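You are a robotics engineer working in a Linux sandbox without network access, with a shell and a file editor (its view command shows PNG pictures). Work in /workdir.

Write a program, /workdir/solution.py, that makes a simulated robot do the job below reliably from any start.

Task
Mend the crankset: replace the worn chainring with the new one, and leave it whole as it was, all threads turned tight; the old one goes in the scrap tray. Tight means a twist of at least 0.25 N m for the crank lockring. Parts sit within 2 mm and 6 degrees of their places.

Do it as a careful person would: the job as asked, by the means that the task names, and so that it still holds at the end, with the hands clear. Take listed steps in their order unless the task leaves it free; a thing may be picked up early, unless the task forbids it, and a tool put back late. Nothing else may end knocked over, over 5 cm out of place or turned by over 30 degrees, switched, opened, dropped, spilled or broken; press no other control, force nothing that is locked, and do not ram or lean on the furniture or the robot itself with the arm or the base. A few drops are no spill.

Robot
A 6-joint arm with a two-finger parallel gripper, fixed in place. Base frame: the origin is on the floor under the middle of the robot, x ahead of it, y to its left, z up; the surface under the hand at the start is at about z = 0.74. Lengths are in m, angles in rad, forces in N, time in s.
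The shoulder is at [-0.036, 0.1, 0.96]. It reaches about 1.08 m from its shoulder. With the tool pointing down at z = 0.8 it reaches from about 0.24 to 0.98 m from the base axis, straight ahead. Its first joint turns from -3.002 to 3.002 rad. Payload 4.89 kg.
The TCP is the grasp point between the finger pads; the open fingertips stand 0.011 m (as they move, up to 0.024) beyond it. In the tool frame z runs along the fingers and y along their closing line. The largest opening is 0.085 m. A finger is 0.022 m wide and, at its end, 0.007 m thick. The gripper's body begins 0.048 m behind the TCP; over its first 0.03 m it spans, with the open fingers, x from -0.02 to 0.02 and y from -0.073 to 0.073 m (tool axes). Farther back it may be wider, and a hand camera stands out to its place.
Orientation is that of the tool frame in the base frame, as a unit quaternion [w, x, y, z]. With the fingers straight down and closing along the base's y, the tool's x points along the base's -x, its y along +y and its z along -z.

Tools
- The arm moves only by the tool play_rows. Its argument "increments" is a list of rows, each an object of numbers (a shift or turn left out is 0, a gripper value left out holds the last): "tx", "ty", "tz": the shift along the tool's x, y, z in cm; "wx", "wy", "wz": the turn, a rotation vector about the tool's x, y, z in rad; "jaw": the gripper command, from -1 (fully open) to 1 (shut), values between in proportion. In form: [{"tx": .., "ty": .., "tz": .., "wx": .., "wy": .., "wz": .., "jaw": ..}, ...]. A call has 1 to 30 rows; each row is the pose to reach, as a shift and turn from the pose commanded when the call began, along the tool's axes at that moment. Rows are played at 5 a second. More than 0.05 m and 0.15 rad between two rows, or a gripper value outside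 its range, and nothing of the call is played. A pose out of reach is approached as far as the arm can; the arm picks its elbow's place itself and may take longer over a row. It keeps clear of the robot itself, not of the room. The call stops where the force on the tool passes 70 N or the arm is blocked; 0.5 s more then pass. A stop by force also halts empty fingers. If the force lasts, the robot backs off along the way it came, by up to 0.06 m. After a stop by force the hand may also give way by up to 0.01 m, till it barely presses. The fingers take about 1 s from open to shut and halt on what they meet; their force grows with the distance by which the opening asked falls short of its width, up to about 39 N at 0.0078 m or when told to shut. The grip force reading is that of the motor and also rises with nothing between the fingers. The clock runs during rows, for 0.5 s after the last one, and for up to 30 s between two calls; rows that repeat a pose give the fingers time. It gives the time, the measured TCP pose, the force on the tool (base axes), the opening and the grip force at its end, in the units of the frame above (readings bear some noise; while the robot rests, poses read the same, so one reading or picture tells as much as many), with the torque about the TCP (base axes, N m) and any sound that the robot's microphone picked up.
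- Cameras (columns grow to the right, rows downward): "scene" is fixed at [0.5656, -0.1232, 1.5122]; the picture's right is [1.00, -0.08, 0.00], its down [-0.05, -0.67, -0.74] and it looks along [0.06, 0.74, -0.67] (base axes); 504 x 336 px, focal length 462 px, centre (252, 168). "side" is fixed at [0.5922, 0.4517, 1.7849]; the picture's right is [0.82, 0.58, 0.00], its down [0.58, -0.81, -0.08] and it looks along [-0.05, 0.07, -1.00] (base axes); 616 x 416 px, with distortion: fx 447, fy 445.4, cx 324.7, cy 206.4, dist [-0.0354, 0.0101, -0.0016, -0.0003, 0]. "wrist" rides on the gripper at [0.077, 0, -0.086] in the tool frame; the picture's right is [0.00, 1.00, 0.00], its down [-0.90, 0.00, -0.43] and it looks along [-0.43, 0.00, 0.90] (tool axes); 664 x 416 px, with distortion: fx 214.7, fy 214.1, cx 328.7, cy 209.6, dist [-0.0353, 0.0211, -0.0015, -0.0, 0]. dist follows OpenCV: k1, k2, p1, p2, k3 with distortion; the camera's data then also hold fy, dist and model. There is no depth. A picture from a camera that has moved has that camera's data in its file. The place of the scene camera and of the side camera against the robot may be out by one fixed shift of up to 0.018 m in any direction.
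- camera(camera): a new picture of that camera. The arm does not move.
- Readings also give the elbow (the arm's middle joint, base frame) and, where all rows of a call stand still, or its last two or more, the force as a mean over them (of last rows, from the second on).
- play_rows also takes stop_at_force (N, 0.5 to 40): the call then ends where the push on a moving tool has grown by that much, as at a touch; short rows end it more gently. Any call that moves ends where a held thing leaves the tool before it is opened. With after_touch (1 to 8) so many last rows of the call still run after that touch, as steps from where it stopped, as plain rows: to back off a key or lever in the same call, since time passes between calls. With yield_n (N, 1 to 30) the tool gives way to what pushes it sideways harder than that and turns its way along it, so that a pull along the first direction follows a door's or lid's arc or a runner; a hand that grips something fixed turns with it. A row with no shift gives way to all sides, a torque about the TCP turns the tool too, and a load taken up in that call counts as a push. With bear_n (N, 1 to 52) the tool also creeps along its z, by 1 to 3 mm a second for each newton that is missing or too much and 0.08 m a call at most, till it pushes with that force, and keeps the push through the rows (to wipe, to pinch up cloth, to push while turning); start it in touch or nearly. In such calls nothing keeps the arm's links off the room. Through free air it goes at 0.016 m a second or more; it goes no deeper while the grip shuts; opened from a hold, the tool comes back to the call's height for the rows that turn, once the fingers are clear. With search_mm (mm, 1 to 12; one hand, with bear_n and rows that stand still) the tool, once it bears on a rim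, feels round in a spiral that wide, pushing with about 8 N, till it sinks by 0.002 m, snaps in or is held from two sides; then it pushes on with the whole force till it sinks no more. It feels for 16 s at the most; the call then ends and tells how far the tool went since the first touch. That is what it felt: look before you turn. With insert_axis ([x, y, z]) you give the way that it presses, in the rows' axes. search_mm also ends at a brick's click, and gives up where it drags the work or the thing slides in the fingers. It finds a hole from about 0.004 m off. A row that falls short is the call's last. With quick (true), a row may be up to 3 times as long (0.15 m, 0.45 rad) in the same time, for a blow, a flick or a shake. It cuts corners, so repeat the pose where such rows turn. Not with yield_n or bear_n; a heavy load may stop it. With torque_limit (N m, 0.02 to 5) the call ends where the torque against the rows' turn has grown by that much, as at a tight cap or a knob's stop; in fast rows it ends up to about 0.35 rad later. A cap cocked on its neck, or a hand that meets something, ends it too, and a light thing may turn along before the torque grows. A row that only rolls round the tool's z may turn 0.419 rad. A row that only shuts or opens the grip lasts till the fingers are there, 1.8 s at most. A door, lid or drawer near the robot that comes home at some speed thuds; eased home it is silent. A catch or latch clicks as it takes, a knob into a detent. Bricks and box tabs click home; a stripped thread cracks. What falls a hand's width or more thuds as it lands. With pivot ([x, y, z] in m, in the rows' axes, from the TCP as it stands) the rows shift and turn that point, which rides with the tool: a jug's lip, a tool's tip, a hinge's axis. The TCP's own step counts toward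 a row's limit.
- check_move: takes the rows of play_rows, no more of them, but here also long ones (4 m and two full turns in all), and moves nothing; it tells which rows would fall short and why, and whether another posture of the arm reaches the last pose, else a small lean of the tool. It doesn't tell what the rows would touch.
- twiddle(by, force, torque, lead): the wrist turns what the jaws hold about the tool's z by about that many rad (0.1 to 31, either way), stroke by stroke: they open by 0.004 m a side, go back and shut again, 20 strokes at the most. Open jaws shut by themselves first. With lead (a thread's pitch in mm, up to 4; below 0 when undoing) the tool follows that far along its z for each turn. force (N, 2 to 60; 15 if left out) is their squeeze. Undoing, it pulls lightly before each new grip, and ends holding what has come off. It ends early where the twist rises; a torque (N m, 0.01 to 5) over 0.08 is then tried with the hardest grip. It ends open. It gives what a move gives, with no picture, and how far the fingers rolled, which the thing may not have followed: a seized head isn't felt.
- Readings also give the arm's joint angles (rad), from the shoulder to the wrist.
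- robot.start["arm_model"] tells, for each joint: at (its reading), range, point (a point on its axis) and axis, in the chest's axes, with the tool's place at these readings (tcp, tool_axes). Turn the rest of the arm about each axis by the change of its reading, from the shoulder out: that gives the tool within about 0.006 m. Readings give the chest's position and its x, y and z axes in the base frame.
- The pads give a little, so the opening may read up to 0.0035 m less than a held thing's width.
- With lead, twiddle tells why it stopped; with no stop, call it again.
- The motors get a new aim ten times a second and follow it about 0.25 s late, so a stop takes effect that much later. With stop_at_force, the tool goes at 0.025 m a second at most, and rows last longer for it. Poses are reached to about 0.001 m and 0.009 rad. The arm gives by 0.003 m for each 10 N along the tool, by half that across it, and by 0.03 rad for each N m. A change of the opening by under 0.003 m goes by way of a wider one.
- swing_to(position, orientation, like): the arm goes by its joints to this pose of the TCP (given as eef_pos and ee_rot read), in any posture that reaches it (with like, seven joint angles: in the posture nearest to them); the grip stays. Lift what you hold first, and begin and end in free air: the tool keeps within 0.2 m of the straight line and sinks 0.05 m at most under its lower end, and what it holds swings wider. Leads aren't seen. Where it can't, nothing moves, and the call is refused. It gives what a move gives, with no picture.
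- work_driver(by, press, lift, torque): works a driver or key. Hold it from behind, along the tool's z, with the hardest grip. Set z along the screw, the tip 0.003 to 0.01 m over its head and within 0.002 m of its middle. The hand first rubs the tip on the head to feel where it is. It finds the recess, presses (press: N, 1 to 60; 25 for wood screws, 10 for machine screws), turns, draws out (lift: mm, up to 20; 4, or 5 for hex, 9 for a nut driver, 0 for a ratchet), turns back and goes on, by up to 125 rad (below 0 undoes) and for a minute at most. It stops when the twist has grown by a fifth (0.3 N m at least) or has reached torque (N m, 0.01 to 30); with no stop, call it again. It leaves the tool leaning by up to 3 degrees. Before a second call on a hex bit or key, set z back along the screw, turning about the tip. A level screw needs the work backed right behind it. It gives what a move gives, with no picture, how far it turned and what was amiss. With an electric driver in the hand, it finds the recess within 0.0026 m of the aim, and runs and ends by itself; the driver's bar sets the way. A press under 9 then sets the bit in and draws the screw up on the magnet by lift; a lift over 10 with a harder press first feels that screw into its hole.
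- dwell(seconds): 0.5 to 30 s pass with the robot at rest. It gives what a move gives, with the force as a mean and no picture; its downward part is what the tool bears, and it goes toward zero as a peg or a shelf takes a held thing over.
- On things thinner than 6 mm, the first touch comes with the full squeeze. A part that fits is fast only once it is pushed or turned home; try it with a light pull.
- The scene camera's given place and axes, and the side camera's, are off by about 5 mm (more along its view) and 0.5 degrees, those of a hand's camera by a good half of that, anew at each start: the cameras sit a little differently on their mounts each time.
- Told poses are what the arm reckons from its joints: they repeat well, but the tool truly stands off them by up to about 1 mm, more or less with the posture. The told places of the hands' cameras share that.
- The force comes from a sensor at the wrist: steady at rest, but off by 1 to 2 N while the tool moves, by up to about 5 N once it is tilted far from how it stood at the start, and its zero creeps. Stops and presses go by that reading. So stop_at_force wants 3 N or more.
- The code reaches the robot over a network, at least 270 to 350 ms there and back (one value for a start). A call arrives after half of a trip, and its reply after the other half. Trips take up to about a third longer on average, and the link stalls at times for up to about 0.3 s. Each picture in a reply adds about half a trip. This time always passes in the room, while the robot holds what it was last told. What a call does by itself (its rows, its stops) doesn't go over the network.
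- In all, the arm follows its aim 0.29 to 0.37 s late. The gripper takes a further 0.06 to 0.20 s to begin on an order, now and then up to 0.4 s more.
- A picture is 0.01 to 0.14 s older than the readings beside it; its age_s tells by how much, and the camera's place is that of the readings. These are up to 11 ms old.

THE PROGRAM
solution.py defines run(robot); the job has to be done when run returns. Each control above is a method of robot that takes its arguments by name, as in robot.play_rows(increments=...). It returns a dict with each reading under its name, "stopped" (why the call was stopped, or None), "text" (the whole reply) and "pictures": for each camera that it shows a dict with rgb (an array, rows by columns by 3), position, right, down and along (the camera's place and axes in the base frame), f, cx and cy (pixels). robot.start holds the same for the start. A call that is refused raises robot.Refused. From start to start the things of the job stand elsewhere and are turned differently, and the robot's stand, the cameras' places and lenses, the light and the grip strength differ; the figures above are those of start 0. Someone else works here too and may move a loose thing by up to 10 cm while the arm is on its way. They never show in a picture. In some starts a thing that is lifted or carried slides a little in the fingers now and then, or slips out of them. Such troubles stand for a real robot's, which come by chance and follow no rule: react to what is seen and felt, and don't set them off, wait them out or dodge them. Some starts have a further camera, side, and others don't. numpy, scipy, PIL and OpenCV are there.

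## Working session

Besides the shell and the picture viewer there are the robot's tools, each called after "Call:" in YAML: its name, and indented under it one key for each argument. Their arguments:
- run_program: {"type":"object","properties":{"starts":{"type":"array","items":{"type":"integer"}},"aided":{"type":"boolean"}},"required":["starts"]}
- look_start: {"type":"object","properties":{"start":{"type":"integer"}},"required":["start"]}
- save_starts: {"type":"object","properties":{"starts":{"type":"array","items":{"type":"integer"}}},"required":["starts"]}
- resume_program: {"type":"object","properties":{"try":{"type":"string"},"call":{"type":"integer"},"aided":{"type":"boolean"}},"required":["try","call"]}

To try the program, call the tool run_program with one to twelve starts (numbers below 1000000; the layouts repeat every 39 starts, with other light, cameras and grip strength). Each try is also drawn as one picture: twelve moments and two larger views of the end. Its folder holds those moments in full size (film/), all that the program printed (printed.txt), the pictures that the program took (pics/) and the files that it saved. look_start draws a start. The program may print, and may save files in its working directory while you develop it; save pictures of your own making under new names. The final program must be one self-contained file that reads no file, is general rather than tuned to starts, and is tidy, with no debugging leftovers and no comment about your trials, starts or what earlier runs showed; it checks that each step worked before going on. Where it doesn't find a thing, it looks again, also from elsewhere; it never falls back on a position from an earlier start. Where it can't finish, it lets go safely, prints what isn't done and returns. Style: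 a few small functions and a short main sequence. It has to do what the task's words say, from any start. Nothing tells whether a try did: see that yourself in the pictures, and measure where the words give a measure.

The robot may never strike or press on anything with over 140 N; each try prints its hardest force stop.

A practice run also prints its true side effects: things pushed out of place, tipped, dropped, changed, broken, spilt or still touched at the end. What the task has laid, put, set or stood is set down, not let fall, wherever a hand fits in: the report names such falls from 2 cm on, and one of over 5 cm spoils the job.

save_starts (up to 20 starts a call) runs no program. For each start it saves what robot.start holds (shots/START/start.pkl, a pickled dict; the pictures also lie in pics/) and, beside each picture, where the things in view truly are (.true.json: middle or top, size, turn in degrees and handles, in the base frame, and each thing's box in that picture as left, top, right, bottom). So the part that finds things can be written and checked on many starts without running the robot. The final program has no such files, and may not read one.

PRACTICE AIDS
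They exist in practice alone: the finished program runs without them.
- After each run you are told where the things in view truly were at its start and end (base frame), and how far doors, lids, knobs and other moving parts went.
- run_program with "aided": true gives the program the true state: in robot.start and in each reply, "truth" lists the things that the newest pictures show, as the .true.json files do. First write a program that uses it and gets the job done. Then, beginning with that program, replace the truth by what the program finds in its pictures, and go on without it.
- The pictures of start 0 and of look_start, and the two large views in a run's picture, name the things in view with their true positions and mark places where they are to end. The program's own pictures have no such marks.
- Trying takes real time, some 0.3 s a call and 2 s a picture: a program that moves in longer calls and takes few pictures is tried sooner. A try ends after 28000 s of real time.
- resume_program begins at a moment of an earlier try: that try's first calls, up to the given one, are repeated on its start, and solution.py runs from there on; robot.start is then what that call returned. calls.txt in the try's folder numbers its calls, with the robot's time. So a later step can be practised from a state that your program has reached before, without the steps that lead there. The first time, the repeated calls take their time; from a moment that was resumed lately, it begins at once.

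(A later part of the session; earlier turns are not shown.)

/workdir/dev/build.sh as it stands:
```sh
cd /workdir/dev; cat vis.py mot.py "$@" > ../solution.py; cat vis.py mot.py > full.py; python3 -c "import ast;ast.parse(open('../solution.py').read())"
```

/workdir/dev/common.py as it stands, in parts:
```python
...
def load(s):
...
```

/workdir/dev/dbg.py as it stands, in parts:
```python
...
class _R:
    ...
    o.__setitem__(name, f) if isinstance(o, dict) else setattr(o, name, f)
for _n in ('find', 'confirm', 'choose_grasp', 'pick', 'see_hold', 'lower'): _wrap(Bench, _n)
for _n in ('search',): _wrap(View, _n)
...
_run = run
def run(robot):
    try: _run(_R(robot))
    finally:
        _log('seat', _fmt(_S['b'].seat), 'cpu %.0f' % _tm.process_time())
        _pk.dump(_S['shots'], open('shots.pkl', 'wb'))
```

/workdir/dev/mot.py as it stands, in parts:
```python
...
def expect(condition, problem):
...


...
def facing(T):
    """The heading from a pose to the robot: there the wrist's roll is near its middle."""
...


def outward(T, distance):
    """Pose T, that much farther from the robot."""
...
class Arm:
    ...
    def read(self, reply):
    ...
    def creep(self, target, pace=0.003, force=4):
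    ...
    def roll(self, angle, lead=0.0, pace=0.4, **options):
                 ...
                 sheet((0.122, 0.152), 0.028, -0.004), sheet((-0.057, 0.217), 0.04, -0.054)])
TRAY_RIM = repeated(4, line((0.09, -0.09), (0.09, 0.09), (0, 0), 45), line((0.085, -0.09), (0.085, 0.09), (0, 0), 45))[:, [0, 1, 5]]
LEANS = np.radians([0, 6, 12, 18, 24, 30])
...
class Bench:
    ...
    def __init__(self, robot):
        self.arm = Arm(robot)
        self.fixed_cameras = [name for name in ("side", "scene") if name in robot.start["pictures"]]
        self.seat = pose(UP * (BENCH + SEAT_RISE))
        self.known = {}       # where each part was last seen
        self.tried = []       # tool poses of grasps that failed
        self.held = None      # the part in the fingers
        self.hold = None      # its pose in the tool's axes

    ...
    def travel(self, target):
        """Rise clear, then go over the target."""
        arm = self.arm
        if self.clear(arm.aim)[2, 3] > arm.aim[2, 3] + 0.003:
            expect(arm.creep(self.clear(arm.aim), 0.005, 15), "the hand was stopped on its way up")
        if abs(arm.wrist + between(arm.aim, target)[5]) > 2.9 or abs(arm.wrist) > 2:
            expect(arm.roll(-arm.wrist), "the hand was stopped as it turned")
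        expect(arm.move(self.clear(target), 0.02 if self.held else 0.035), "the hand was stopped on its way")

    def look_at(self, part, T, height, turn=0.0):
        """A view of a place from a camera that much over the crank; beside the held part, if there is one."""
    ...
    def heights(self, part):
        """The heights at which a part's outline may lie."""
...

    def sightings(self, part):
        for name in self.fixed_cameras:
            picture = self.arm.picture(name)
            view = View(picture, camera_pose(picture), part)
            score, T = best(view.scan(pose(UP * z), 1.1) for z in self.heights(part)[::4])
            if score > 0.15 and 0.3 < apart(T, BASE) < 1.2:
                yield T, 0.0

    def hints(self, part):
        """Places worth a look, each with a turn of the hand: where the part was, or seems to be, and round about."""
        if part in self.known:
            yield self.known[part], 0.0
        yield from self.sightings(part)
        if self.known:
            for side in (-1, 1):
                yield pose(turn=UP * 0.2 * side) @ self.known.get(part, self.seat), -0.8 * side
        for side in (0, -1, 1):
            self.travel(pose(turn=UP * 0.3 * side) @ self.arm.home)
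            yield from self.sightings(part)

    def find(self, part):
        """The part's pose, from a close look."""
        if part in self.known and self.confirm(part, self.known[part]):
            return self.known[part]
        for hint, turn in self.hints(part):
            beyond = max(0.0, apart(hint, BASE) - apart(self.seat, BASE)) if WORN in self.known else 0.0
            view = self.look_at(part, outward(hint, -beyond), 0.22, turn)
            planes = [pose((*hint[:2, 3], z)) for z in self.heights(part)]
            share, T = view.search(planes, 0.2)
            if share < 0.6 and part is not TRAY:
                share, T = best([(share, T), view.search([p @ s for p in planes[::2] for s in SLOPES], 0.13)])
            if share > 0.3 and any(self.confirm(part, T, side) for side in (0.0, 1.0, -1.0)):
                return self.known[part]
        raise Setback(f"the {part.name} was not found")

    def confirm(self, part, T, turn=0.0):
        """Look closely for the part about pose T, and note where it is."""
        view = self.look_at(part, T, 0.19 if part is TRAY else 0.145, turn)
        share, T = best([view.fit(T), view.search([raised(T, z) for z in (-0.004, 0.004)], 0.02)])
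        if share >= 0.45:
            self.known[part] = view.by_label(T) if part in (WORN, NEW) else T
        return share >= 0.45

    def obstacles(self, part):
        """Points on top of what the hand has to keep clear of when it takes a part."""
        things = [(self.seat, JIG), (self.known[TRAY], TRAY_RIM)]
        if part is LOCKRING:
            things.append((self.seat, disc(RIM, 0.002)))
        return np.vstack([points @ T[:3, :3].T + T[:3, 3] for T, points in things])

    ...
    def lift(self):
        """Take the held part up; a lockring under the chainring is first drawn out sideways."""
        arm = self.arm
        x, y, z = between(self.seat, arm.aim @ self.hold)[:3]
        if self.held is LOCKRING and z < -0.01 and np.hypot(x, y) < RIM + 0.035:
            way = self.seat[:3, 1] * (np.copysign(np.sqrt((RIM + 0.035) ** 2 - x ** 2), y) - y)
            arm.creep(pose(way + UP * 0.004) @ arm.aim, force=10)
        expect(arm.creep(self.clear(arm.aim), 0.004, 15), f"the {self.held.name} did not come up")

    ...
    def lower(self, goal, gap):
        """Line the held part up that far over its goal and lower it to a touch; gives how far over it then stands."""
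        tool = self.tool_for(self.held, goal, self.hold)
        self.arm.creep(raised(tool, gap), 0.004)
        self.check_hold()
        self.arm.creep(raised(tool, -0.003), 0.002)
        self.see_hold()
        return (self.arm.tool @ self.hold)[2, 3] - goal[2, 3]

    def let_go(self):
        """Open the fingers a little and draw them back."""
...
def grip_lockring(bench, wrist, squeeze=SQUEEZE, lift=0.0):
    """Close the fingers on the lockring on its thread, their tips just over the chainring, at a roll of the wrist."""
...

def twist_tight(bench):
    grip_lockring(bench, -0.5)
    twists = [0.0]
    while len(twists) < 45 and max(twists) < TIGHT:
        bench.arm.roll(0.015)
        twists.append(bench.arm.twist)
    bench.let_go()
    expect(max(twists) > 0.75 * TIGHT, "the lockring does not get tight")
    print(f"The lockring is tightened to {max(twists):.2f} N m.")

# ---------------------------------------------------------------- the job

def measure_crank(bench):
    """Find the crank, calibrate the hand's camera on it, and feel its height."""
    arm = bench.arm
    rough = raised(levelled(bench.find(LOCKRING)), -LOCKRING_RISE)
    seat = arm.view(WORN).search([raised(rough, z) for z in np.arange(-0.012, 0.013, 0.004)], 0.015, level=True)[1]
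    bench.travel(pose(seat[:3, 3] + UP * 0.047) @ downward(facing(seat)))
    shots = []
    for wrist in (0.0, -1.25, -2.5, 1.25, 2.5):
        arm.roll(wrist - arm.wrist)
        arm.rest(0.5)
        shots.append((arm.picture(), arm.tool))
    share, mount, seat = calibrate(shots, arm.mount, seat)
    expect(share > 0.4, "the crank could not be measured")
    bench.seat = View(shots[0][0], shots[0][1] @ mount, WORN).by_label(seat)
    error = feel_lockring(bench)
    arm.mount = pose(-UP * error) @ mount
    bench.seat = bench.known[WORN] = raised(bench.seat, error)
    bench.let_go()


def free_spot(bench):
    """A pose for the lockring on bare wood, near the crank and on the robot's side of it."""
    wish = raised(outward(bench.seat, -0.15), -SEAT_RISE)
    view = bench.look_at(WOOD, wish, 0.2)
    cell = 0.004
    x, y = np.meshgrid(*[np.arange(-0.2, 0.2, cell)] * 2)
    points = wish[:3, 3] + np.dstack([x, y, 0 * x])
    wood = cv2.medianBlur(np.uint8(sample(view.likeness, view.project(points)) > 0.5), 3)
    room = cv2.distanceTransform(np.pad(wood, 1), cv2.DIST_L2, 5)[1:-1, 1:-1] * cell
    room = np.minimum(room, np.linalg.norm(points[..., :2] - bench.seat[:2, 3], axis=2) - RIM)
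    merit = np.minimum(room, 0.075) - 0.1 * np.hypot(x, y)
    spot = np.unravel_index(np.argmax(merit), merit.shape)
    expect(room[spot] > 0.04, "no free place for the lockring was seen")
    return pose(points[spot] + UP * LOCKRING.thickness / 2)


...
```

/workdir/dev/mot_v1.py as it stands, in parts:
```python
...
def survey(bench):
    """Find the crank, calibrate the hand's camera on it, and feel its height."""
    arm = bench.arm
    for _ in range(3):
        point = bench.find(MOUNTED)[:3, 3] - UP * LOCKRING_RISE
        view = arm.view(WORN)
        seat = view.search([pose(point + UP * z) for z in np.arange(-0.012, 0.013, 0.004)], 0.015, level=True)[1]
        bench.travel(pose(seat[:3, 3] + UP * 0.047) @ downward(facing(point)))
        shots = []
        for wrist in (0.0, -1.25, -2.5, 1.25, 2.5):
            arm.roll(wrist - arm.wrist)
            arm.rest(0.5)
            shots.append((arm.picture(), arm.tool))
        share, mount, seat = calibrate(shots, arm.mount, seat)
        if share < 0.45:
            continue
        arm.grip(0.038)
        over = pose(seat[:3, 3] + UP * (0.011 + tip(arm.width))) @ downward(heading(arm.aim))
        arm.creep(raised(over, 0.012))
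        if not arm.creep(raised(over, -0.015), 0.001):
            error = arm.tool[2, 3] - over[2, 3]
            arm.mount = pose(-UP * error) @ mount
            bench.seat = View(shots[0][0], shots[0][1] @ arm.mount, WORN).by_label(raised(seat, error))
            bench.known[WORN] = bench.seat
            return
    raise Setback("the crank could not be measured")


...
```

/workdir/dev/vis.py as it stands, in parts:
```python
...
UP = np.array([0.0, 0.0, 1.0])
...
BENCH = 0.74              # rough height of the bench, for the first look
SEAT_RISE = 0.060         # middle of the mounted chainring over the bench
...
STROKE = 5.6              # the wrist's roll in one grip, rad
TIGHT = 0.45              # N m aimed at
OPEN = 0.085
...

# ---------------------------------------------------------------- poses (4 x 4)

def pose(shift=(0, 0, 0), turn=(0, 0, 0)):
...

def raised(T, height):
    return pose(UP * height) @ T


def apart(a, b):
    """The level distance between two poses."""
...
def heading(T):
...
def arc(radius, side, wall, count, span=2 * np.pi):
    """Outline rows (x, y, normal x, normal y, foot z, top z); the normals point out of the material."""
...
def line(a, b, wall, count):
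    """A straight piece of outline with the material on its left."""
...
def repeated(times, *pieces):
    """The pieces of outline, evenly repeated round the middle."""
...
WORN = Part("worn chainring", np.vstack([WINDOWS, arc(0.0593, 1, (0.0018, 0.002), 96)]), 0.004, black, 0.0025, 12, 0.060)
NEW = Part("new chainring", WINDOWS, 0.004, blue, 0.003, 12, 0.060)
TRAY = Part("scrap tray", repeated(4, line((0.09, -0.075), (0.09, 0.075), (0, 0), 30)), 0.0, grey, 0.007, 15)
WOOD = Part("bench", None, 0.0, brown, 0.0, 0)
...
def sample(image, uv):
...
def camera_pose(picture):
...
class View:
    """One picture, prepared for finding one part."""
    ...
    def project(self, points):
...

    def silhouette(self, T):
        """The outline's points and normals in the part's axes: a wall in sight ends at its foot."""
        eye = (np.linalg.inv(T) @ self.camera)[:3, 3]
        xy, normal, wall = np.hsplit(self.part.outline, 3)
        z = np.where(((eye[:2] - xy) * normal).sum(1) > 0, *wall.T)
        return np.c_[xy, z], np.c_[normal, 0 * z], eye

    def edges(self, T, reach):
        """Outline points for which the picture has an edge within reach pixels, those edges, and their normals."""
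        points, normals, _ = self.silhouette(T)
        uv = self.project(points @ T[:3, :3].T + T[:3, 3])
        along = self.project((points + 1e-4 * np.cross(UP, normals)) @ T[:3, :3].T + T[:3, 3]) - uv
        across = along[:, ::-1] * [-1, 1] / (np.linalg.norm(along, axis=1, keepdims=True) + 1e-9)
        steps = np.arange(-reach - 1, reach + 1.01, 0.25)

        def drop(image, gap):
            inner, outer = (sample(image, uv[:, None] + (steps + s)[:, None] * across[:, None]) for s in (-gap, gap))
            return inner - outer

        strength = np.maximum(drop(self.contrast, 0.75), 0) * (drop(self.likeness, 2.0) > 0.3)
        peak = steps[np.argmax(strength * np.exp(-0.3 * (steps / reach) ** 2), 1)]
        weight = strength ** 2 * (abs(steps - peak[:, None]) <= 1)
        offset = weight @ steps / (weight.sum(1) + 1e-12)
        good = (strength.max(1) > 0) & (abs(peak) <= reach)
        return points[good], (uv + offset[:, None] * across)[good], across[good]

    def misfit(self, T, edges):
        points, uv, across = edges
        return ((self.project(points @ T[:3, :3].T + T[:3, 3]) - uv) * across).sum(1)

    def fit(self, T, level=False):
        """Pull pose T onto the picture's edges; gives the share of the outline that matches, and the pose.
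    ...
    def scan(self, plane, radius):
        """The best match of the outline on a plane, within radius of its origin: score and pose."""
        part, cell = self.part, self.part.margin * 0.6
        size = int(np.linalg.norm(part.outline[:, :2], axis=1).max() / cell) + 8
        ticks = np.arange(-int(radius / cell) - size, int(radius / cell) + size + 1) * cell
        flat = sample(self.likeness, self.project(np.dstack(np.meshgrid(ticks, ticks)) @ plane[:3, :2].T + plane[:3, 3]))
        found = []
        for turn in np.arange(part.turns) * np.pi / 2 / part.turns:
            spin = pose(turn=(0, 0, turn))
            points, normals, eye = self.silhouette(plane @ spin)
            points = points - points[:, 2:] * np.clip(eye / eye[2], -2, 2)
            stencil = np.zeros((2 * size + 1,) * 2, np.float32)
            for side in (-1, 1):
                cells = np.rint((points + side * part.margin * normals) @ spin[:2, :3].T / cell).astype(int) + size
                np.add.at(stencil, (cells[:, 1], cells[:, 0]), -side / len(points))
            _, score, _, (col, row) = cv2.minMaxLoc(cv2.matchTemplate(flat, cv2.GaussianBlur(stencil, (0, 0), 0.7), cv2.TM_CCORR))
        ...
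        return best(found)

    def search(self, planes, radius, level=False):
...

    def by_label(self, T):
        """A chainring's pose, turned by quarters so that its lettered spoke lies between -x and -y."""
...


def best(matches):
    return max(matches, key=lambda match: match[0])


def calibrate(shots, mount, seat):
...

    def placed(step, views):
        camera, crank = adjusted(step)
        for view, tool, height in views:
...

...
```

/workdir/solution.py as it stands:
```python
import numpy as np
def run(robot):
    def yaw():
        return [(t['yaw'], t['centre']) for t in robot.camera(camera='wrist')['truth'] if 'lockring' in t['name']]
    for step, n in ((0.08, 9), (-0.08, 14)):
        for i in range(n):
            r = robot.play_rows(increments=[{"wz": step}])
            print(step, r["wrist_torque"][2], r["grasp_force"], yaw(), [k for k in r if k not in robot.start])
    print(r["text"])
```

```bash
cd /workdir/dev && python3 - <<'E'
def sub(s,a,b):
    assert s.count(a)==1,(s.count(a),a); return s.replace(a,b)
def cut(s,a,b,new):
    i=s.index(a); j=s.index(b,i); return s[:i]+new+s[j:]
s=open('vis.py').read()
s=sub(s,"TIGHT = 0.45              # N m aimed at","TIGHT, TIGHT_AIM = 0.33, 0.5    # twist accepted, with a margin over the 0.25 asked, and aimed at, N m")
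s=cut(s,"    def by_label(self, T):","def best(",'''    def by_label(self, T, guess):
        """A chainring's pose, turned by quarters so that its lettered spoke lies between -x and -y.

        If the letters are hidden, it is the quarter nearest to the guess."""
        along, across = np.meshgrid(np.linspace(0.035, 0.047, 13), np.linspace(-0.003, 0.003, 7))
        patch = np.dstack([across - along, -across - along, 0 * along + 0.003]) / np.sqrt(2)
        options = [T @ pose(turn=UP * k * np.pi / 2) for k in range(4)]
        detail = [sample(np.float32(self.picture["rgb"][..., 1]), self.project(placed(Q, patch))).std() for Q in options]
        if max(detail) > 3 * sorted(detail)[-2]:
            return options[np.argmax(detail)]
        return max(options, key=lambda Q: np.cos(heading(Q) - heading(guess)))


''')
s=sub(s,"def raised(T, height):",'''def placed(T, points):
    return points @ T[:3, :3].T + T[:3, 3]


def raised(T, height):''')
s=sub(s,"uv = self.project(points @ T[:3, :3].T + T[:3, 3])","uv = self.project(placed(T, points))")
s=sub(s,"self.project((points + 1e-4 * np.cross(UP, normals)) @ T[:3, :3].T + T[:3, 3])","self.project(placed(T, points + 1e-4 * np.cross(UP, normals)))")
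s=sub(s,"((self.project(points @ T[:3, :3].T + T[:3, 3]) - uv)","((self.project(placed(T, points)) - uv)")
s=s.replace("def placed(step, views):","def arranged(step, views):").replace("placed(step, views)","arranged(step, views)")
open('vis.py','w').write(s)

s=open('mot.py').read()
s=cut(s,"TRAY_RIM =","LEANS =","""TRAY_RIM = repeated(4, *(line((x, -0.09), (x, 0.09), (0, 0), 45) for x in (0.085, 0.09)))[:, [0, 1, 5]]
""")
s=sub(s,"""        self.fixed_cameras = [name for name in ("side", "scene") if name in robot.start["pictures"]]
        self.seat = pose(UP * (BENCH + SEAT_RISE))
""","""        self.seat = pose(UP * (BENCH + SEAT_RISE))    # the chainring's place on the crank, once that is measured
        self.range = 1.15     # how far from there things are looked for
""")
s=cut(s,"    def sightings(self, part):","    def find(self, part):",'''    def sightings(self, part):
        """Where the cameras now seem to show the part, the best first; only places with the bench's wood round them."""
        found = []
        for name in self.arm.robot.start["pictures"]:
            picture = self.arm.picture(name)
            view, wood = (View(picture, camera_pose(picture), kind) for kind in (part, WOOD))
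            score, T = best(view.scan(pose((*self.seat[:2, 3], z)), self.range) for z in self.heights(part)[::4])
            around = arc(0.14, 1, (0, self.top), 36)[None, :, [0, 1, 5]] + (*T[:2, 3], 0)
            if score > 0.12 and apart(T, self.seat) < self.range and wood.likeness_at(around).mean() > 0.4:
                found.append((score, T))
        return [(T, 0.0) for _, T in sorted(found, key=lambda match: -match[0])]

    def hints(self, part):
        """Places worth a look, each with a turn of the hand: where the part was, and where it seems to be."""
        last = [self.known[part]] if part in self.known else []
        yield from ((T, 0.0) for T in last)
        yield from self.sightings(part)
        yield from ((T, turn) for T in last for turn in (1.0, -1.0))
        for swing in (0.0, -0.3, 0.3):
            self.travel(pose(turn=UP * swing) @ self.arm.home)
            yield from self.sightings(part)

''')
s=sub(s,'''    def confirm(self, part, T, turn=0.0):
        """Look closely for the part about pose T, and note where it is."""
        view = self.look_at(part, T, 0.19 if part is TRAY else 0.145, turn)
        share, T = best([view.fit(T), view.search([raised(T, z) for z in (-0.004, 0.004)], 0.02)])
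        if share >= 0.45:
            self.known[part] = view.by_label(T) if part in (WORN, NEW) else T
''','''    def confirm(self, part, guess, turn=0.0):
        """Look closely for the part about a guessed pose, and note where it is."""
        view = self.look_at(part, guess, 0.19 if part is TRAY else 0.145, turn)
        share, T = best([view.fit(guess), view.search([raised(guess, z) for z in (-0.004, 0.004)], 0.02)])
        if share >= 0.45:
            self.known[part] = view.by_label(T, guess) if part in (WORN, NEW) else T
''')
s=sub(s,"np.vstack([points @ T[:3, :3].T + T[:3, 3] for T, points in things])","np.vstack([placed(T, points) for T, points in things])")
s=sub(s,'''0.035), "the hand was stopped on its way")''','''0.035), "the hand was stopped or lost its load")''')
s=sub(s,'''f"the {self.held.name} did not come up")''','''f"the {self.held.name} caught or slipped")''')
s=sub(s,"self.arm.creep(raised(tool, -0.003), 0.002)","self.arm.creep(raised(tool, -0.003), 0.001)")
s=cut(s,"def twist_tight(bench):","# ------",'''def twist_tight(bench):
    """Twist on in the full grip, by short brisk steps; each three readings count by their middle one."""
    grip_lockring(bench, -0.5)
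    twists, reached = [0.0, 0.0], 0.0
    while len(twists) < 12 and reached < TIGHT_AIM:
        bench.arm.roll(0.08)
        twists.append(bench.arm.twist)
        reached = max(reached, np.median(twists[-3:]))
    bench.let_go()
    reached -= bench.arm.twist
    expect(reached > TIGHT, "the lockring does not get tight")
    print(f"The lockring is tightened to {reached:.2f} N m.")

''')
s=sub(s,"WORN).by_label(seat)","WORN).by_label(seat, pose(turn=UP * (facing(seat) + np.pi / 2)))")
s=sub(s,"""    bench.seat = bench.known[WORN] = raised(bench.seat, error)
""","""    bench.seat = bench.known[WORN] = raised(bench.seat, error)
    bench.range = 0.5
""")
s=sub(s,"np.uint8(sample(view.likeness, view.project(points)) > 0.5)","np.uint8(view.likeness_at(points) > 0.5)")
s=sub(s,"outward(bench.seat, -0.15)","outward(bench.seat, -0.165)")
open('mot.py','w').write(s)
s=open('vis.py').read()
s=sub(s,"    def silhouette(self, T):",'''    def likeness_at(self, points):
        return sample(self.likeness, self.project(points))

    def silhouette(self, T):''')
s=sub(s,"flat = sample(self.likeness, self.project(np.dstack(np.meshgrid(ticks, ticks)) @ plane[:3, :2].T + plane[:3, 3]))","flat = self.likeness_at(np.dstack(np.meshgrid(ticks, ticks)) @ plane[:3, :2].T + plane[:3, 3])")
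open('vis.py','w').write(s)
E
python3 - <<'E'
import pickle,glob
print({tuple(pickle.load(open(f,'rb'))['pictures']) for f in glob.glob('/workdir/shots/*/start.pkl')})
E
```

```text
{('scene', 'wrist', 'side')}
```

```bash
cd /workdir/dev && cat > ed.py <<'E'
def sub(s,a,b):
    assert s.count(a)==1,(s.count(a),a); return s.replace(a,b)
def cut(s,a,b,new):
    i=s.index(a); j=s.index(b,i); return s[:i]+new+s[j:]
E
python3 - <<'E'
from ed import *
s=open('mot.py').read()
s=sub(s,"""    bench.seat = View(shots[0][0], shots[0][1] @ mount, WORN).by_label(seat, pose(turn=UP * (facing(seat) + np.pi / 2)))
""","""    for picture, tool in reversed(shots):
        seat = View(picture, tool @ mount, WORN).by_label(seat, seat)
    bench.seat, bench.range = seat, 0.5
""")
s=sub(s,"""raised(bench.seat, error)
    bench.range = 0.5
""","""raised(seat, error)
""")
open('mot.py','w').write(s)
s=open('dbg.py').read()
s=sub(s,"    try: _run(_R(robot))","""    if int(np.sum(robot.start['pictures']['scene']['rgb'])) % 2: robot.start['pictures'].pop('side', None); print('(no side)', end=' ')
    try: _run(_R(robot))""")
s=sub(s,"'see_hold', 'lower')","'see_hold', 'lower', 'sightings')")
open('dbg.py','w').write(s)
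E
sh build.sh dbg.py; awk 'length>125' ../dev/full.py
```

```text
            _, score, _, (col, row) = cv2.minMaxLoc(cv2.matchTemplate(flat, cv2.GaussianBlur(stencil, (0, 0), 0.7), cv2.TM_CCORR))
```

Call:
run_program:
  starts: [61,54,64,65,66,67,68,69,70,71,72,73]
  aided: true

```text
start 61: the program ran to its end; ended at 410 s after 259 calls; force stops 0; side effects: none; picture: runs/019_start61/film.png
truly, at the start (base frame, m): new chainring middle [0.896, 0.46, 0.789], turned -75.0 degrees; crank lockring middle [0.615, 0.658, 0.806], turned -45.0 degrees; worn chainring middle [0.615, 0.658, 0.8], turned -45.0 degrees; scrap tray top [0.467, 0.792, 0.744], turned -45.0 degrees
truly, at the end (base frame, m): new chainring middle [0.615, 0.658, 0.8], turned -45.0 degrees; crank lockring middle [0.615, 0.658, 0.806], turned -62.0 degrees; worn chainring middle [0.467, 0.793, 0.746], turned -30.0 degrees; scrap tray top [0.467, 0.792, 0.744], turned -45.0 degrees; scrap tray middle [0.467, 0.792, 0.755], turned -45.0 degrees; ring stand middle [0.896, 0.46, 0.767], turned -75.0 degrees
(no side) The lockring is tightened to 0.55 N m.
The crankset is mended.

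start 54: the program ran to its end; ended at 501 s after 300 calls; force stops 0; side effects: none; picture: runs/019_start54/film.png
truly, at the start (base frame, m): new chainring middle [0.577, 0.327, 0.789], turned -27.0 degrees; crank lockring middle [0.474, 0.587, 0.806], turned -45.0 degrees; worn chainring middle [0.474, 0.587, 0.8], turned -45.0 degrees; scrap tray top [0.325, 0.721, 0.744], turned -45.0 degrees
truly, at the end (base frame, m): new chainring middle [0.474, 0.587, 0.8], turned -45.0 degrees; crank lockring middle [0.474, 0.587, 0.806], turned -58.0 degrees; worn chainring middle [0.324, 0.72, 0.746], turned -23.0 degrees; scrap tray top [0.325, 0.721, 0.744], turned -45.0 degrees; scrap tray middle [0.325, 0.721, 0.755], turned -45.0 degrees; ring stand middle [0.577, 0.327, 0.767], turned -27.0 degrees
(no side) #201 Setback: the crank lockring is no longer there.
The lockring is tightened to 0.52 N m.
The crankset is mended.

start 64: the program ran to its end; ended at 465 s after 269 calls; force stops 0; side effects: none; picture: runs/019_start64/film.png
truly, at the start (base frame, m): new chainring middle [0.658, 0.264, 0.789], turned -37.0 degrees; crank lockring middle [0.509, 0.552, 0.806], turned -45.0 degrees; worn chainring middle [0.509, 0.552, 0.8], turned -45.0 degrees; scrap tray top [0.361, 0.686, 0.744], turned -45.0 degrees; ring stand middle [0.658, 0.264, 0.767], turned -37.0 degrees; scrap tray middle [0.361, 0.686, 0.755], turned -45.0 degrees
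truly, at the end (base frame, m): new chainring middle [0.509, 0.552, 0.8], turned -45.0 degrees; crank lockring middle [0.509, 0.552, 0.806], turned -54.0 degrees; worn chainring middle [0.36, 0.686, 0.746], turned -28.0 degrees; scrap tray top [0.361, 0.686, 0.744], turned -45.0 degrees; scrap tray middle [0.361, 0.686, 0.755], turned -45.0 degrees; ring stand middle [0.658, 0.264, 0.767], turned -37.0 degrees
(no side) The lockring is tightened to 0.42 N m.
The crankset is mended.

start 65: the program ran to its end; ended at 443 s after 270 calls; force stops 0; side effects: none; picture: runs/019_start65/film.png
truly, at the start (base frame, m): new chainring middle [0.552, 0.491, 0.789], turned -37.0 degrees; crank lockring middle [0.474, 0.728, 0.806], turned -45.0 degrees; worn chainring middle [0.474, 0.728, 0.8], turned -45.0 degrees; scrap tray top [0.325, 0.863, 0.744], turned -45.0 degrees; left catch middle [0.549, -0.111, 1.078], turned to 0.1 degrees (shut 0.0, open 70.0); ring stand middle [0.552, 0.491, 0.767], turned -37.0 degrees
truly, at the end (base frame, m): new chainring middle [0.474, 0.728, 0.8], turned -45.0 degrees; crank lockring middle [0.474, 0.728, 0.806], turned -63.0 degrees; worn chainring middle [0.325, 0.861, 0.746], turned -21.0 degrees; scrap tray top [0.325, 0.863, 0.744], turned -45.0 degrees; scrap tray middle [0.325, 0.863, 0.755], turned -45.0 degrees; ring stand middle [0.552, 0.491, 0.767], turned -37.0 degrees
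truly, parts that move: left catch turns from 0 (shut) to 70 (open) degrees: 0.1 at the start, 0.1 to 0.1 on the way, 0.1 at the end
(no side) #174 Setback: the crank lockring is no longer there.
The lockring is tightened to 0.57 N m.
The crankset is mended.

start 66: the program ran to its end; ended at 411 s after 251 calls; force stops 0; side effects: none; picture: runs/019_start66/film.png
truly, at the start (base frame, m): new chainring middle [0.808, 0.407, 0.789], turned -43.0 degrees; crank lockring middle [0.544, 0.587, 0.806], turned -45.0 degrees; worn chainring middle [0.544, 0.587, 0.8], turned -45.0 degrees; scrap tray top [0.396, 0.721, 0.744], turned -45.0 degrees
truly, at the end (base frame, m): new chainring middle [0.545, 0.586, 0.8], turned -45.0 degrees; crank lockring middle [0.544, 0.587, 0.806], turned -58.0 degrees; worn chainring middle [0.396, 0.72, 0.746], turned -33.0 degrees; scrap tray top [0.396, 0.721, 0.744], turned -45.0 degrees; scrap tray middle [0.396, 0.721, 0.755], turned -45.0 degrees; ring stand middle [0.808, 0.407, 0.767], turned -43.0 degrees
(no side) The lockring is tightened to 0.58 N m.
The crankset is mended.

start 67: the program ran to its end; ended at 419 s after 253 calls; force stops 0; side effects: none; picture: runs/019_start67/film.png
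truly, at the start (base frame, m): new chainring middle [0.852, 0.382, 0.789], turned -62.0 degrees; crank lockring middle [0.58, 0.552, 0.806], turned -45.0 degrees; worn chainring middle [0.58, 0.552, 0.8], turned -45.0 degrees; scrap tray top [0.431, 0.686, 0.744], turned -45.0 degrees
truly, at the end (base frame, m): new chainring middle [0.58, 0.552, 0.8], turned -45.0 degrees; crank lockring middle [0.58, 0.552, 0.806], turned -60.0 degrees; worn chainring middle [0.432, 0.686, 0.746], turned -32.0 degrees; scrap tray top [0.431, 0.686, 0.744], turned -45.0 degrees; scrap tray middle [0.431, 0.686, 0.755], turned -45.0 degrees; ring stand middle [0.852, 0.382, 0.767], turned -62.0 degrees
The lockring is tightened to 0.56 N m.
The crankset is mended.

start 68: the program ran to its end; ended at 438 s after 250 calls; force stops 0; side effects: none; picture: runs/019_start68/film.png
truly, at the start (base frame, m): new chainring middle [0.751, 0.556, 0.789], turned -30.0 degrees; crank lockring middle [0.509, 0.693, 0.806], turned -45.0 degrees; worn chainring middle [0.509, 0.693, 0.8], turned -45.0 degrees; scrap tray top [0.361, 0.827, 0.744], turned -45.0 degrees
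truly, at the end (base frame, m): new chainring middle [0.51, 0.693, 0.8], turned -45.0 degrees; crank lockring middle [0.509, 0.693, 0.806], turned -58.0 degrees; worn chainring middle [0.36, 0.827, 0.746], turned -23.0 degrees; scrap tray top [0.361, 0.827, 0.744], turned -45.0 degrees; scrap tray middle [0.361, 0.827, 0.755], turned -45.0 degrees; ring stand middle [0.751, 0.556, 0.767], turned -30.0 degrees
(no side) The lockring is tightened to 0.51 N m.
The crankset is mended.

start 69: the program ran to its end; ended at 509 s after 295 calls; force stops 0; side effects: none; picture: runs/019_start69/film.png
truly, at the start (base frame, m): new chainring middle [0.73, 0.409, 0.789], turned -51.0 degrees; crank lockring middle [0.544, 0.658, 0.806], turned -45.0 degrees; worn chainring middle [0.544, 0.658, 0.8], turned -45.0 degrees; scrap tray top [0.396, 0.792, 0.744], turned -45.0 degrees
truly, at the end (base frame, m): new chainring middle [0.545, 0.658, 0.8], turned -45.0 degrees; crank lockring middle [0.544, 0.658, 0.806], turned -77.0 degrees; worn chainring middle [0.396, 0.791, 0.746], turned -26.0 degrees; scrap tray top [0.396, 0.792, 0.744], turned -45.0 degrees; scrap tray middle [0.396, 0.792, 0.755], turned -45.0 degrees; ring stand middle [0.73, 0.409, 0.767], turned -51.0 degrees
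#180 Setback: the crank lockring caught or slipped.
#197 Setback: the crank lockring is no longer there.
The lockring is tightened to 0.59 N m.
The crankset is mended.

start 70: the program ran to its end; ended at 431 s after 251 calls; force stops 0; side effects: none; picture: runs/019_start70/film.png
truly, at the start (base frame, m): new chainring middle [0.681, 0.426, 0.789], turned -38.0 degrees; crank lockring middle [0.65, 0.623, 0.806], turned -45.0 degrees; worn chainring middle [0.65, 0.623, 0.8], turned -45.0 degrees; scrap tray top [0.502, 0.757, 0.744], turned -45.0 degrees
truly, at the end (base frame, m): new chainring middle [0.651, 0.623, 0.8], turned -45.0 degrees; crank lockring middle [0.65, 0.623, 0.806], turned -57.0 degrees; worn chainring middle [0.501, 0.757, 0.746], turned -33.0 degrees; scrap tray top [0.502, 0.757, 0.744], turned -45.0 degrees; ring stand middle [0.681, 0.426, 0.767], turned -38.0 degrees; scrap tray middle [0.502, 0.757, 0.755], turned -45.0 degrees
(no side) The lockring is tightened to 0.52 N m.
The crankset is mended.

start 71: the program ran to its end; ended at 447 s after 264 calls; force stops 0; side effects: none; picture: runs/019_start71/film.png
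truly, at the start (base frame, m): new chainring middle [0.671, 0.397, 0.789], turned -27.0 degrees; crank lockring middle [0.544, 0.658, 0.806], turned -45.0 degrees; worn chainring middle [0.544, 0.658, 0.8], turned -45.0 degrees; scrap tray top [0.396, 0.792, 0.744], turned -45.0 degrees
truly, at the end (base frame, m): new chainring middle [0.545, 0.658, 0.8], turned -45.0 degrees; crank lockring middle [0.544, 0.658, 0.806], turned -58.0 degrees; worn chainring middle [0.396, 0.791, 0.746], turned -26.0 degrees; scrap tray top [0.396, 0.792, 0.744], turned -45.0 degrees; scrap tray middle [0.396, 0.792, 0.755], turned -45.0 degrees; ring stand middle [0.671, 0.397, 0.767], turned -27.0 degrees
(no side) The lockring is tightened to 0.55 N m.
The crankset is mended.

start 72: the program ran to its end; ended at 428 s after 252 calls; force stops 0; side effects: none; picture: runs/019_start72/film.png
truly, at the start (base frame, m): new chainring middle [0.866, 0.423, 0.789], turned -50.0 degrees; crank lockring middle [0.615, 0.658, 0.806], turned -45.0 degrees; worn chainring middle [0.615, 0.658, 0.8], turned -45.0 degrees; scrap tray top [0.467, 0.792, 0.744], turned -45.0 degrees
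truly, at the end (base frame, m): new chainring middle [0.616, 0.658, 0.8], turned -45.0 degrees; crank lockring middle [0.615, 0.658, 0.806], turned -55.0 degrees; worn chainring middle [0.467, 0.792, 0.746], turned -23.0 degrees; scrap tray top [0.467, 0.792, 0.744], turned -45.0 degrees; scrap tray middle [0.467, 0.792, 0.755], turned -45.0 degrees; ring stand middle [0.866, 0.423, 0.767], turned -50.0 degrees
(no side) The lockring is tightened to 0.55 N m.
The crankset is mended.

start 73: the program ran to its end; ended at 430 s after 257 calls; force stops 0; side effects: none; picture: runs/019_start73/film.png
truly, at the start (base frame, m): new chainring middle [0.81, 0.413, 0.789], turned -25.0 degrees; crank lockring middle [0.544, 0.587, 0.806], turned -45.0 degrees; worn chainring middle [0.544, 0.587, 0.8], turned -45.0 degrees; scrap tray top [0.396, 0.721, 0.744], turned -45.0 degrees
truly, at the end (base frame, m): new chainring middle [0.545, 0.587, 0.8], turned -45.0 degrees; crank lockring middle [0.544, 0.587, 0.806], turned -72.0 degrees; worn chainring middle [0.396, 0.721, 0.746], turned -29.0 degrees; scrap tray top [0.396, 0.721, 0.744], turned -45.0 degrees; scrap tray middle [0.396, 0.721, 0.755], turned -45.0 degrees; ring stand middle [0.81, 0.413, 0.767], turned -25.0 degrees
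The lockring is tightened to 0.50 N m.
The crankset is mended.
```

```bash
cd /workdir && python3 dev/tw.py 019; grep -il "crack\|sound\|EXTRA" runs/019_*/log.txt runs/019_*/printed.txt; grep -v "search\|shot" runs/019_start69/log.txt | cut -c1-190 | awk '/set_lockring/{f=1} /twist_tight/{f=0} f' | grep "wz': 5.6\|feel"; grep -v "search\|shot" runs/019_start69/log.txt | cut -c1-190 | grep -B16 "set_lockring"; grep -rh -i "thud\|microphone\|heard" runs/*/printed.txt runs/*/log.txt | head -5
```

```text
019_start54 grip 30 tare 0.02 roll 22 deg 1 32 39 40 52 57
019_start61 grip 38 tare -0.02 roll 26 deg -10 30 40 44 47 65 53
019_start64 grip 28 tare -0.03 roll 45 deg -8 28 30 41 34 34 49 39 20 29 54
019_start65 grip 32 tare -0.01 roll 17 deg 1 34 39 56 66
019_start66 grip 40 tare -0.01 roll 26 deg -1 24 28 40 38 56 60
019_start67 grip 42 tare 0.01 roll 26 deg 4 19 32 34 41 57 72
019_start68 grip 30 tare -0.00 roll 26 deg 2 28 33 38 45 51 63
019_start69 grip 34 tare -0.00 roll 26 deg -5 20 23 38 39 57 63
019_start70 grip 29 tare -0.01 roll 31 deg -3 32 34 45 44 27 50 57
019_start71 grip 35 tare 0.01 roll 21 deg 2 35 41 48 56 70
019_start72 grip 28 tare -0.01 roll 31 deg 7 20 23 28 41 45 53 58
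019_start73 grip 27 tare -0.01 roll 45 deg -3 11 29 31 37 42 49 56 45 38 53
 391.1    #243 30 {'tz': 0.09, 'wz': 5.6} -> [0.5443, 0.6581, 0.824] F [-0.5, -0.9, 3.0] T 0.06 w 0.0548 10.2 j 2.803  
 409.3    #249 30 {'tz': 0.09, 'wz': 5.6} -> [0.5442, 0.6577, 0.8239] F [-0.3, 0.2, 2.4] T 0.04 w 0.0548 6.7 j 2.796  
 428.1    #255 30 {'tz': 0.09, 'wz': 5.6} -> [0.5444, 0.6578, 0.8242] F [-0.2, -0.3, 3.2] T 0.05 w 0.0548 9.9 j 2.803  
 445.0    #261 30 {'tz': 0.09, 'wz': 5.6} -> [0.5443, 0.658, 0.8241] F [-0.3, 0.0, 2.6] T 0.05 w 0.0548 8.8 j 2.803  
 459.7    #267 30 {'tz': 0.09, 'wz': 5.6} -> [0.5443, 0.6576, 0.8241] F [-0.4, -0.5, -0.3] T -0.11 w 0.0544 9.1 j -0.01 in row 17: the torque grew by the amount asked; the  
 472.2 feel_lockring () = 0.0000 
 350.9 see_hold () = None hold <[-0.7  0.1 19. ] h-111.8 t[ 2.2 -0.3]> <[534.7 549.4 827.7] h0.1 t[-0.8 -2.2]> TRUE [0.535, 0.549, 0.828] -36.0 0
 354.0    #224 6 {'tx': -10.49, 'ty': 3.12, 'wy': 0.04, 'wz': 0.31} -> [0.5439, 0.6576, 0.8478] F [-0.3, -0.7, -0.4] T -0.01 w 0.0548 34.3 j -0.11  
 354.0 see_hold () = None hold <[-0.7 -0.  19.2] h-111.8 t[ 2.6 -0.6]> <[544.  657.5 828.6] h-17.4 t[ 0.  -0.4]> TRUE [0.544, 0.657, 0.829] -53.0 2
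 356.1    #226 1 {'tx': -0.07, 'tz': 0.4} -> [0.5446, 0.6586, 0.8433] F [-0.1, -0.9, -0.3] T 0.01 w 0.0548 33.8 j -0.103  
 356.1 see_hold () = None hold <[-0.5 -0.  19. ] h-111.8 t[ 2.  -0.3]> <[544.5 658.4 824.3] h-18.0 t[0.2 0.1]> TRUE [0.544, 0.658, 0.825] -54.0 3
 358.4    #228 2 {'tz': 0.5} -> [0.5447, 0.6584, 0.8385] F [0.1, -0.4, 0.0] T 0.0 w 0.0548 33.6 j -0.103  
 361.5    #229 12 {'tx': -0.02, 'tz': 1.2} -> [0.5443, 0.6583, 0.8294] F [-0.2, 0.0, 0.5] T -0.01 w 0.0548 34.0 j -0.103 in row 11: the force on the tool changed by as much  
 361.5 see_hold () = None hold <[-0.4 -0.1 18.5] h-111.8 t[ 4.2 -0.5]> <[544.2 657.9 810.9] h-18.0 t[-1.1 -1.7]> TRUE [0.544, 0.658, 0.81] -54.0 0
 361.5 lower  = 0.0003 hold <[-0.4 -0.1 18.5] h-111.8 t[ 4.2 -0.5]> <[544.2 657.9 810.9] h-18.0 t[-1.1 -1.7]> TRUE [0.544, 0.658, 0.81] -54.0 0
 363.8    #231 1 {'jaw': -0.53} -> [0.5443, 0.6583, 0.8294] F [-0.3, 0.0, 0.6] T -0.01 w 0.0652 0.0 j -0.103  
 365.7    #232 4 {'tz': -1.76} -> [0.5446, 0.6582, 0.8469] F [0.2, -0.4, -0.1] T 0.02 w 0.0656 0.1 j -0.103  
 367.3    #233 1 {'jaw': -1.0} -> [0.5446, 0.6582, 0.8469] F [0.0, -0.3, -0.2] T 0.02 w 0.0852 0.0 j -0.103  
 369.0    #235 1 {'tx': -1.01, 'ty': -0.2, 'tz': -0.65, 'wy': -0.04} -> [0.5524, 0.6649, 0.8535] F [0.1, -0.7, -0.1] T -0.01 w 0.0852 0.0 j -0.117  
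 369.0 confirm (crank lockring, <[544.2 657.9 810.9] h-18.0 t[-1.1 -1.7]>) = True TRUE [0.544, 0.658, 0.81] -54.0 0
 369.0 find (crank lockring) = <[543.7 657.4 812.8] h-18.0 t[ 0.  -0.2]> TRUE [0.544, 0.658, 0.81] -54.0 0
 369.0 on_thread (<[543.7 657.4 812.8] h-18.0 t[ 0.  -0.2]>) = True 
 369.0 set_lockring () = None 
```

```bash
cd /workdir && for d in runs/019_* runs/015_* runs/014_*; do echo $d $(grep -B3 "set_lockring" $d/log.txt | grep -o "TRUE.*" | tail -1) $(grep "^ *[0-9.]* lower" $d/log.txt | awk '{print $4}' | xargs) feel $(grep "feel_lockring" $d/log.txt | awk '{print $5}' | xargs) cal $(grep calibrate $d/log.txt | grep -o "= (0.[0-9][0-9]") strokes $(grep -c comes_off $d/log.txt) $(grep -c "0.09, 'wz': 5.6" $d/log.txt); done; grep -h sightings runs/019_*/log.txt | sed 's/ h[-0-9.]* t[^>]*>, 0.0000//g' | cut -c1-170 | head -50
```

```text
runs/019_start54 TRUE [0.474, 0.587, 0.81] -38.0 0 0.0019 0.0006 0.0010 0.0011 feel 0.0036 0.0000 0.0000 cal = (0.68 strokes 5 5
runs/019_start61 TRUE [0.615, 0.658, 0.81] -35.0 0 0.0016 0.0024 0.0003 0.0021 feel 0.0034 0.0000 -0.0001 cal = (0.66 strokes 5 5
runs/019_start64 TRUE [0.509, 0.552, 0.81] -35.0 0 0.0022 0.0028 0.0008 0.0004 feel 0.0046 0.0001 0.0000 cal = (0.67 strokes 5 5
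runs/019_start65 TRUE [0.474, 0.728, 0.81] -41.0 0 0.0024 -0.0008 0.0008 0.0010 feel -0.0062 0.0003 0.0000 cal = (0.68 strokes 5 5
runs/019_start66 TRUE [0.544, 0.587, 0.81] -35.0 0 0.0031 0.0049 0.0003 0.0014 feel -0.0025 -0.0001 -0.0002 cal = (0.68 strokes 5 5
runs/019_start67 TRUE [0.58, 0.552, 0.81] -37.0 0 0.0020 0.0038 0.0006 0.0007 feel -0.0010 -0.0000 -0.0000 cal = (0.71 strokes 5 5
runs/019_start68 TRUE [0.509, 0.693, 0.81] -35.0 0 0.0025 0.0011 0.0006 -0.0000 feel -0.0015 -0.0001 0.0000 cal = (0.68 strokes 5 5
runs/019_start69 TRUE [0.544, 0.658, 0.81] -54.0 0 0.0028 0.0018 0.0007 0.0003 feel 0.0057 0.0000 0.0001 cal = (0.70 strokes 5 5
runs/019_start70 TRUE [0.65, 0.623, 0.81] -37.0 0 0.0021 0.0028 0.0004 0.0021 feel 0.0034 0.0000 0.0000 cal = (0.66 strokes 5 5
runs/019_start71 TRUE [0.544, 0.658, 0.81] -34.0 0 0.0026 0.0021 0.0008 0.0013 feel -0.0057 0.0001 -0.0001 cal = (0.68 strokes 5 5
runs/019_start72 TRUE [0.615, 0.658, 0.81] -35.0 0 0.0021 0.0035 0.0005 0.0013 feel 0.0009 0.0002 -0.0000 cal = (0.68 strokes 5 5
runs/019_start73 TRUE [0.545, 0.587, 0.81] -35.0 0 0.0029 0.0042 0.0005 0.0011 feel -0.0011 0.0002 0.0001 cal = (0.66 strokes 5 5
runs/015_start52 TRUE [0.474, 0.728, 0.81] -41.0 0 0.0024 0.0045 0.0004 0.0004 feel 0.0019 0.0002 0.0002 cal = (0.67 strokes 5 5
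runs/015_start53 TRUE [0.544, 0.587, 0.81] -38.0 0 0.0023 0.0027 0.0002 0.0005 feel -0.0015 -0.0003 -0.0002 cal = (0.71 strokes 5 5
runs/015_start54 TRUE [0.474, 0.587, 0.81] -29.0 0 0.0020 0.0017 0.0008 0.0010 feel 0.0035 0.0002 -0.0001 cal = (0.68 strokes 5 5
runs/015_start55 TRUE [0.615, 0.658, 0.81] -35.0 0 0.0030 0.0055 0.0005 0.0001 feel -0.0020 0.0002 0.0000 cal = (0.66 strokes 5 5
runs/015_start56 TRUE [0.474, 0.728, 0.81] -34.0 0 0.0019 0.0045 0.0005 0.0008 feel 0.0040 0.0003 0.0002 cal = (0.64 strokes 5 5
runs/015_start57 TRUE [0.58, 0.552, 0.81] -38.0 0 0.0032 0.0009 0.0011 0.0019 feel 0.0010 -0.0001 -0.0001 cal = (0.70 strokes 5 5
runs/015_start58 TRUE [0.438, 0.622, 0.81] -37.0 0 0.0022 0.0013 0.0033 0.0008 0.0012 feel 0.0079 0.0000 0.0001 cal = (0.66 strokes 5 5
runs/015_start59 TRUE [0.509, 0.693, 0.81] -34.0 0 0.0023 0.0049 0.0007 0.0002 feel -0.0020 0.0000 0.0002 cal = (0.66 strokes 5 5
runs/015_start60 TRUE [0.544, 0.587, 0.81] -35.0 0 0.0023 0.0033 0.0006 0.0011 feel -0.0002 0.0000 0.0001 cal = (0.68 strokes 5 5
runs/015_start61 TRUE [0.615, 0.658, 0.81] -41.0 0 0.0023 0.0029 0.0032 0.0005 -0.0000 feel 0.0035 -0.0003 -0.0003 cal = (0.65 strokes 5 5
runs/015_start62 TRUE [0.473, 0.658, 0.81] -34.0 0 0.0025 0.0014 0.0008 0.0017 feel -0.0003 0.0002 0.0001 cal = (0.68 strokes 5 5
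runs/015_start63 TRUE [0.544, 0.728, 0.81] -42.0 0 0.0032 0.0022 0.0005 0.0004 feel 0.0018 0.0002 -0.0000 cal = (0.70 strokes 5 5
runs/014_start48 TRUE [0.509, 0.693, 0.81] -35.0 0 0.0022 -0.0020 0.0006 -0.0001 feel 0.0016 0.0002 -0.0000 cal = (0.68 strokes 5 5
runs/014_start50 TRUE [0.544, 0.587, 0.81] -34.0 0 0.0031 0.0032 0.0002 feel -0.0026 0.0001 0.0001 cal = (0.70 strokes 5 5
runs/014_start51 TRUE [0.58, 0.693, 0.81] -36.0 0 0.0020 0.0030 0.0007 0.0003 feel 0.0034 -0.0001 0.0002 cal = (0.66 strokes 5 5
   0.0 sightings (crank lockring) = ((<[434.4 619.2 744.5]), (<[530.4 604.8 744.5])) TRUE [0.474, 0.587, 0.806] -45.0 0
  41.9 sightings (scrap tray) = ((<[624.7 335.8 770.8]), (<[536.5 436.6 770.8])) TRUE [0.325, 0.721, 0.744] -45.0 None
  81.0 sightings (scrap tray) = ((<[322.3 718.  770.8]), (<[536.5 436.6 770.8])) TRUE [0.325, 0.721, 0.744] -45.0 None
 246.9 sightings (new chainring) = ((<[570.7 319.6 774.8])) TRUE [0.577, 0.327, 0.789] -27.0 0
   0.0 sightings (crank lockring) = ((<[607.2 679.2 776.5])) TRUE [0.615, 0.658, 0.806] -45.0 0
  39.7 sightings (scrap tray) = ((<[468.  792.  770.2]), (<[682.2 510.6 770.2])) TRUE [0.467, 0.792, 0.744] -45.0 None
 199.3 sightings (new chainring) = ((<[897.6 463.2 774.2])) TRUE [0.896, 0.46, 0.789] -75.0 0
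   0.0 sightings (crank lockring) = ((<[523.2 530.4 808.5]), (<[511.2 549.6 808.5])) TRUE [0.509, 0.552, 0.806] -45.0 0
  43.6 sightings (scrap tray) = ((<[647.6 471.8 770.1])) TRUE [0.361, 0.686, 0.744] -45.0 None
  65.6 sightings (scrap tray) = ((<[366.2 681.8 770.1]), (<[374.6 660.8 770.1])) TRUE [0.361, 0.686, 0.744] -45.0 None
 238.2 sightings (new chainring) = ((<[665.6 252.8 774.1])) TRUE [0.658, 0.264, 0.789] -37.0 0
   0.0 sightings (crank lockring) = ((<[448.8 746.4 808.5]), (<[470.4 734.4 808.5])) TRUE [0.474, 0.728, 0.806] -45.0 0
  42.7 sightings (scrap tray) = ((<[305.3 880.2 770.3])) TRUE [0.325, 0.863, 0.744] -45.0 None
 205.4 sightings (new chainring) = ((<[545.3 502.2 774.3])) TRUE [0.552, 0.491, 0.789] -37.0 0
   0.0 sightings (crank lockring) = ((<[540.  585.6 808.5]), (<[556.8 566.4 808.5])) TRUE [0.544, 0.587, 0.806] -45.0 0
  41.3 sightings (scrap tray) = ((<[427.2 687.5 769.4])) TRUE [0.396, 0.721, 0.744] -45.0 None
 201.0 sightings (new chainring) = ((<[809.4 403.1 773.4])) TRUE [0.808, 0.407, 0.789] -43.0 0
   0.0 sightings (crank lockring) = ((<[578.4 544.8 808.5]), (<[578.4 549.6 808.5]), (<[602.4 578.4 776.5])) TRUE [0.58, 0.552, 0.806] -45.0 0
  41.4 sightings (scrap tray) = ((<[428.6 682.1 770.8]), (<[428.6 677.9 770.8])) TRUE [0.431, 0.686, 0.744] -45.0 None
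 202.7 sightings (new chainring) = ((<[853.4 373.7 774.8])) TRUE [0.852, 0.382, 0.789] -62.0 0
   0.0 sightings (crank lockring) = ((<[494.4 693.6 808.5])) TRUE [0.509, 0.693, 0.806] -45.0 0
  43.7 sightings (scrap tray) = ((<[350.3 822.8 770.2])) TRUE [0.361, 0.827, 0.744] -45.0 None
 215.6 sightings (new chainring) = ((<[752.9 552.2 774.2])) TRUE [0.751, 0.556, 0.789] -30.0 0
   0.0 sightings (crank lockring) = ((<[549.6 660.  808.5]), (<[535.2 650.4 808.5]), (<[573.6 655.2 776.5])) TRUE [0.544, 0.658, 0.806] -45.0 0
  44.8 sightings (scrap tray) = ((<[393.1 800.6 770. ]), (<[401.5 792.2 770. ]), (<[703.9 410.  770. ])) TRUE [0.396, 0.792, 0.744] -45.0 None
 219.9 sightings (new chainring) = ((<[740.5 409.4 774. ]), (<[742.3 413.  774. ])) TRUE [0.73, 0.409, 0.789] -51.0 0
   0.0 sightings (crank lockring) = ((<[638.4 612.  808.5])) TRUE [0.65, 0.623, 0.806] -45.0 0
  42.9 sightings (scrap tray) = ((<[494.3 744.  769.4])) TRUE [0.502, 0.757, 0.744] -45.0 None
 212.2 sightings (new chainring) = ((<[687.5 411.6 773.4])) TRUE [0.681, 0.426, 0.789] -38.0 0
   0.0 sightings (crank lockring) = ((<[540.  648.  808.5])) TRUE [0.544, 0.658, 0.806] -45.0 0
  45.1 sightings (scrap tray) = ((<[590.6 514.7 769.7])) TRUE [0.396, 0.792, 0.744] -45.0 None
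  68.3 sightings (scrap tray) = ((<[393.2 779.3 769.7])) TRUE [0.396, 0.792, 0.744] -45.0 None
 232.3 sightings (new chainring) = ((<[666.8 398.3 773.7])) TRUE [0.671, 0.397, 0.789] -27.0 0
   0.0 sightings (crank lockring) = ((<[604.8 662.4 808.5]), (<[614.4 655.2 808.5])) TRUE [0.615, 0.658, 0.806] -45.0 0
  42.2 sightings (scrap tray) = ((<[459.4 793.1 769.8])) TRUE [0.467, 0.792, 0.744] -45.0 None
 206.2 sightings (new chainring) = ((<[879.4 422.9 773.8])) TRUE [0.866, 0.423, 0.789] -50.0 0
   0.0 sightings (crank lockring) = ((<[540.  588.  776.5]), (<[554.4 568.8 808.5])) TRUE [0.544, 0.587, 0.806] -45.0 0
  43.3 sightings (scrap tray) = ((<[389.3 721.4 770. ]), (<[410.3 696.2 770. ]), (<[393.5 717.2 770. ])) TRUE [0.396, 0.721, 0.744] -45.0 None
 210.3 sightings (new chainring) = ((<[805.7 414.2 774. ]), (<[812.9 416.  774. ])) TRUE [0.81, 0.413, 0.789] -25.0 0
```

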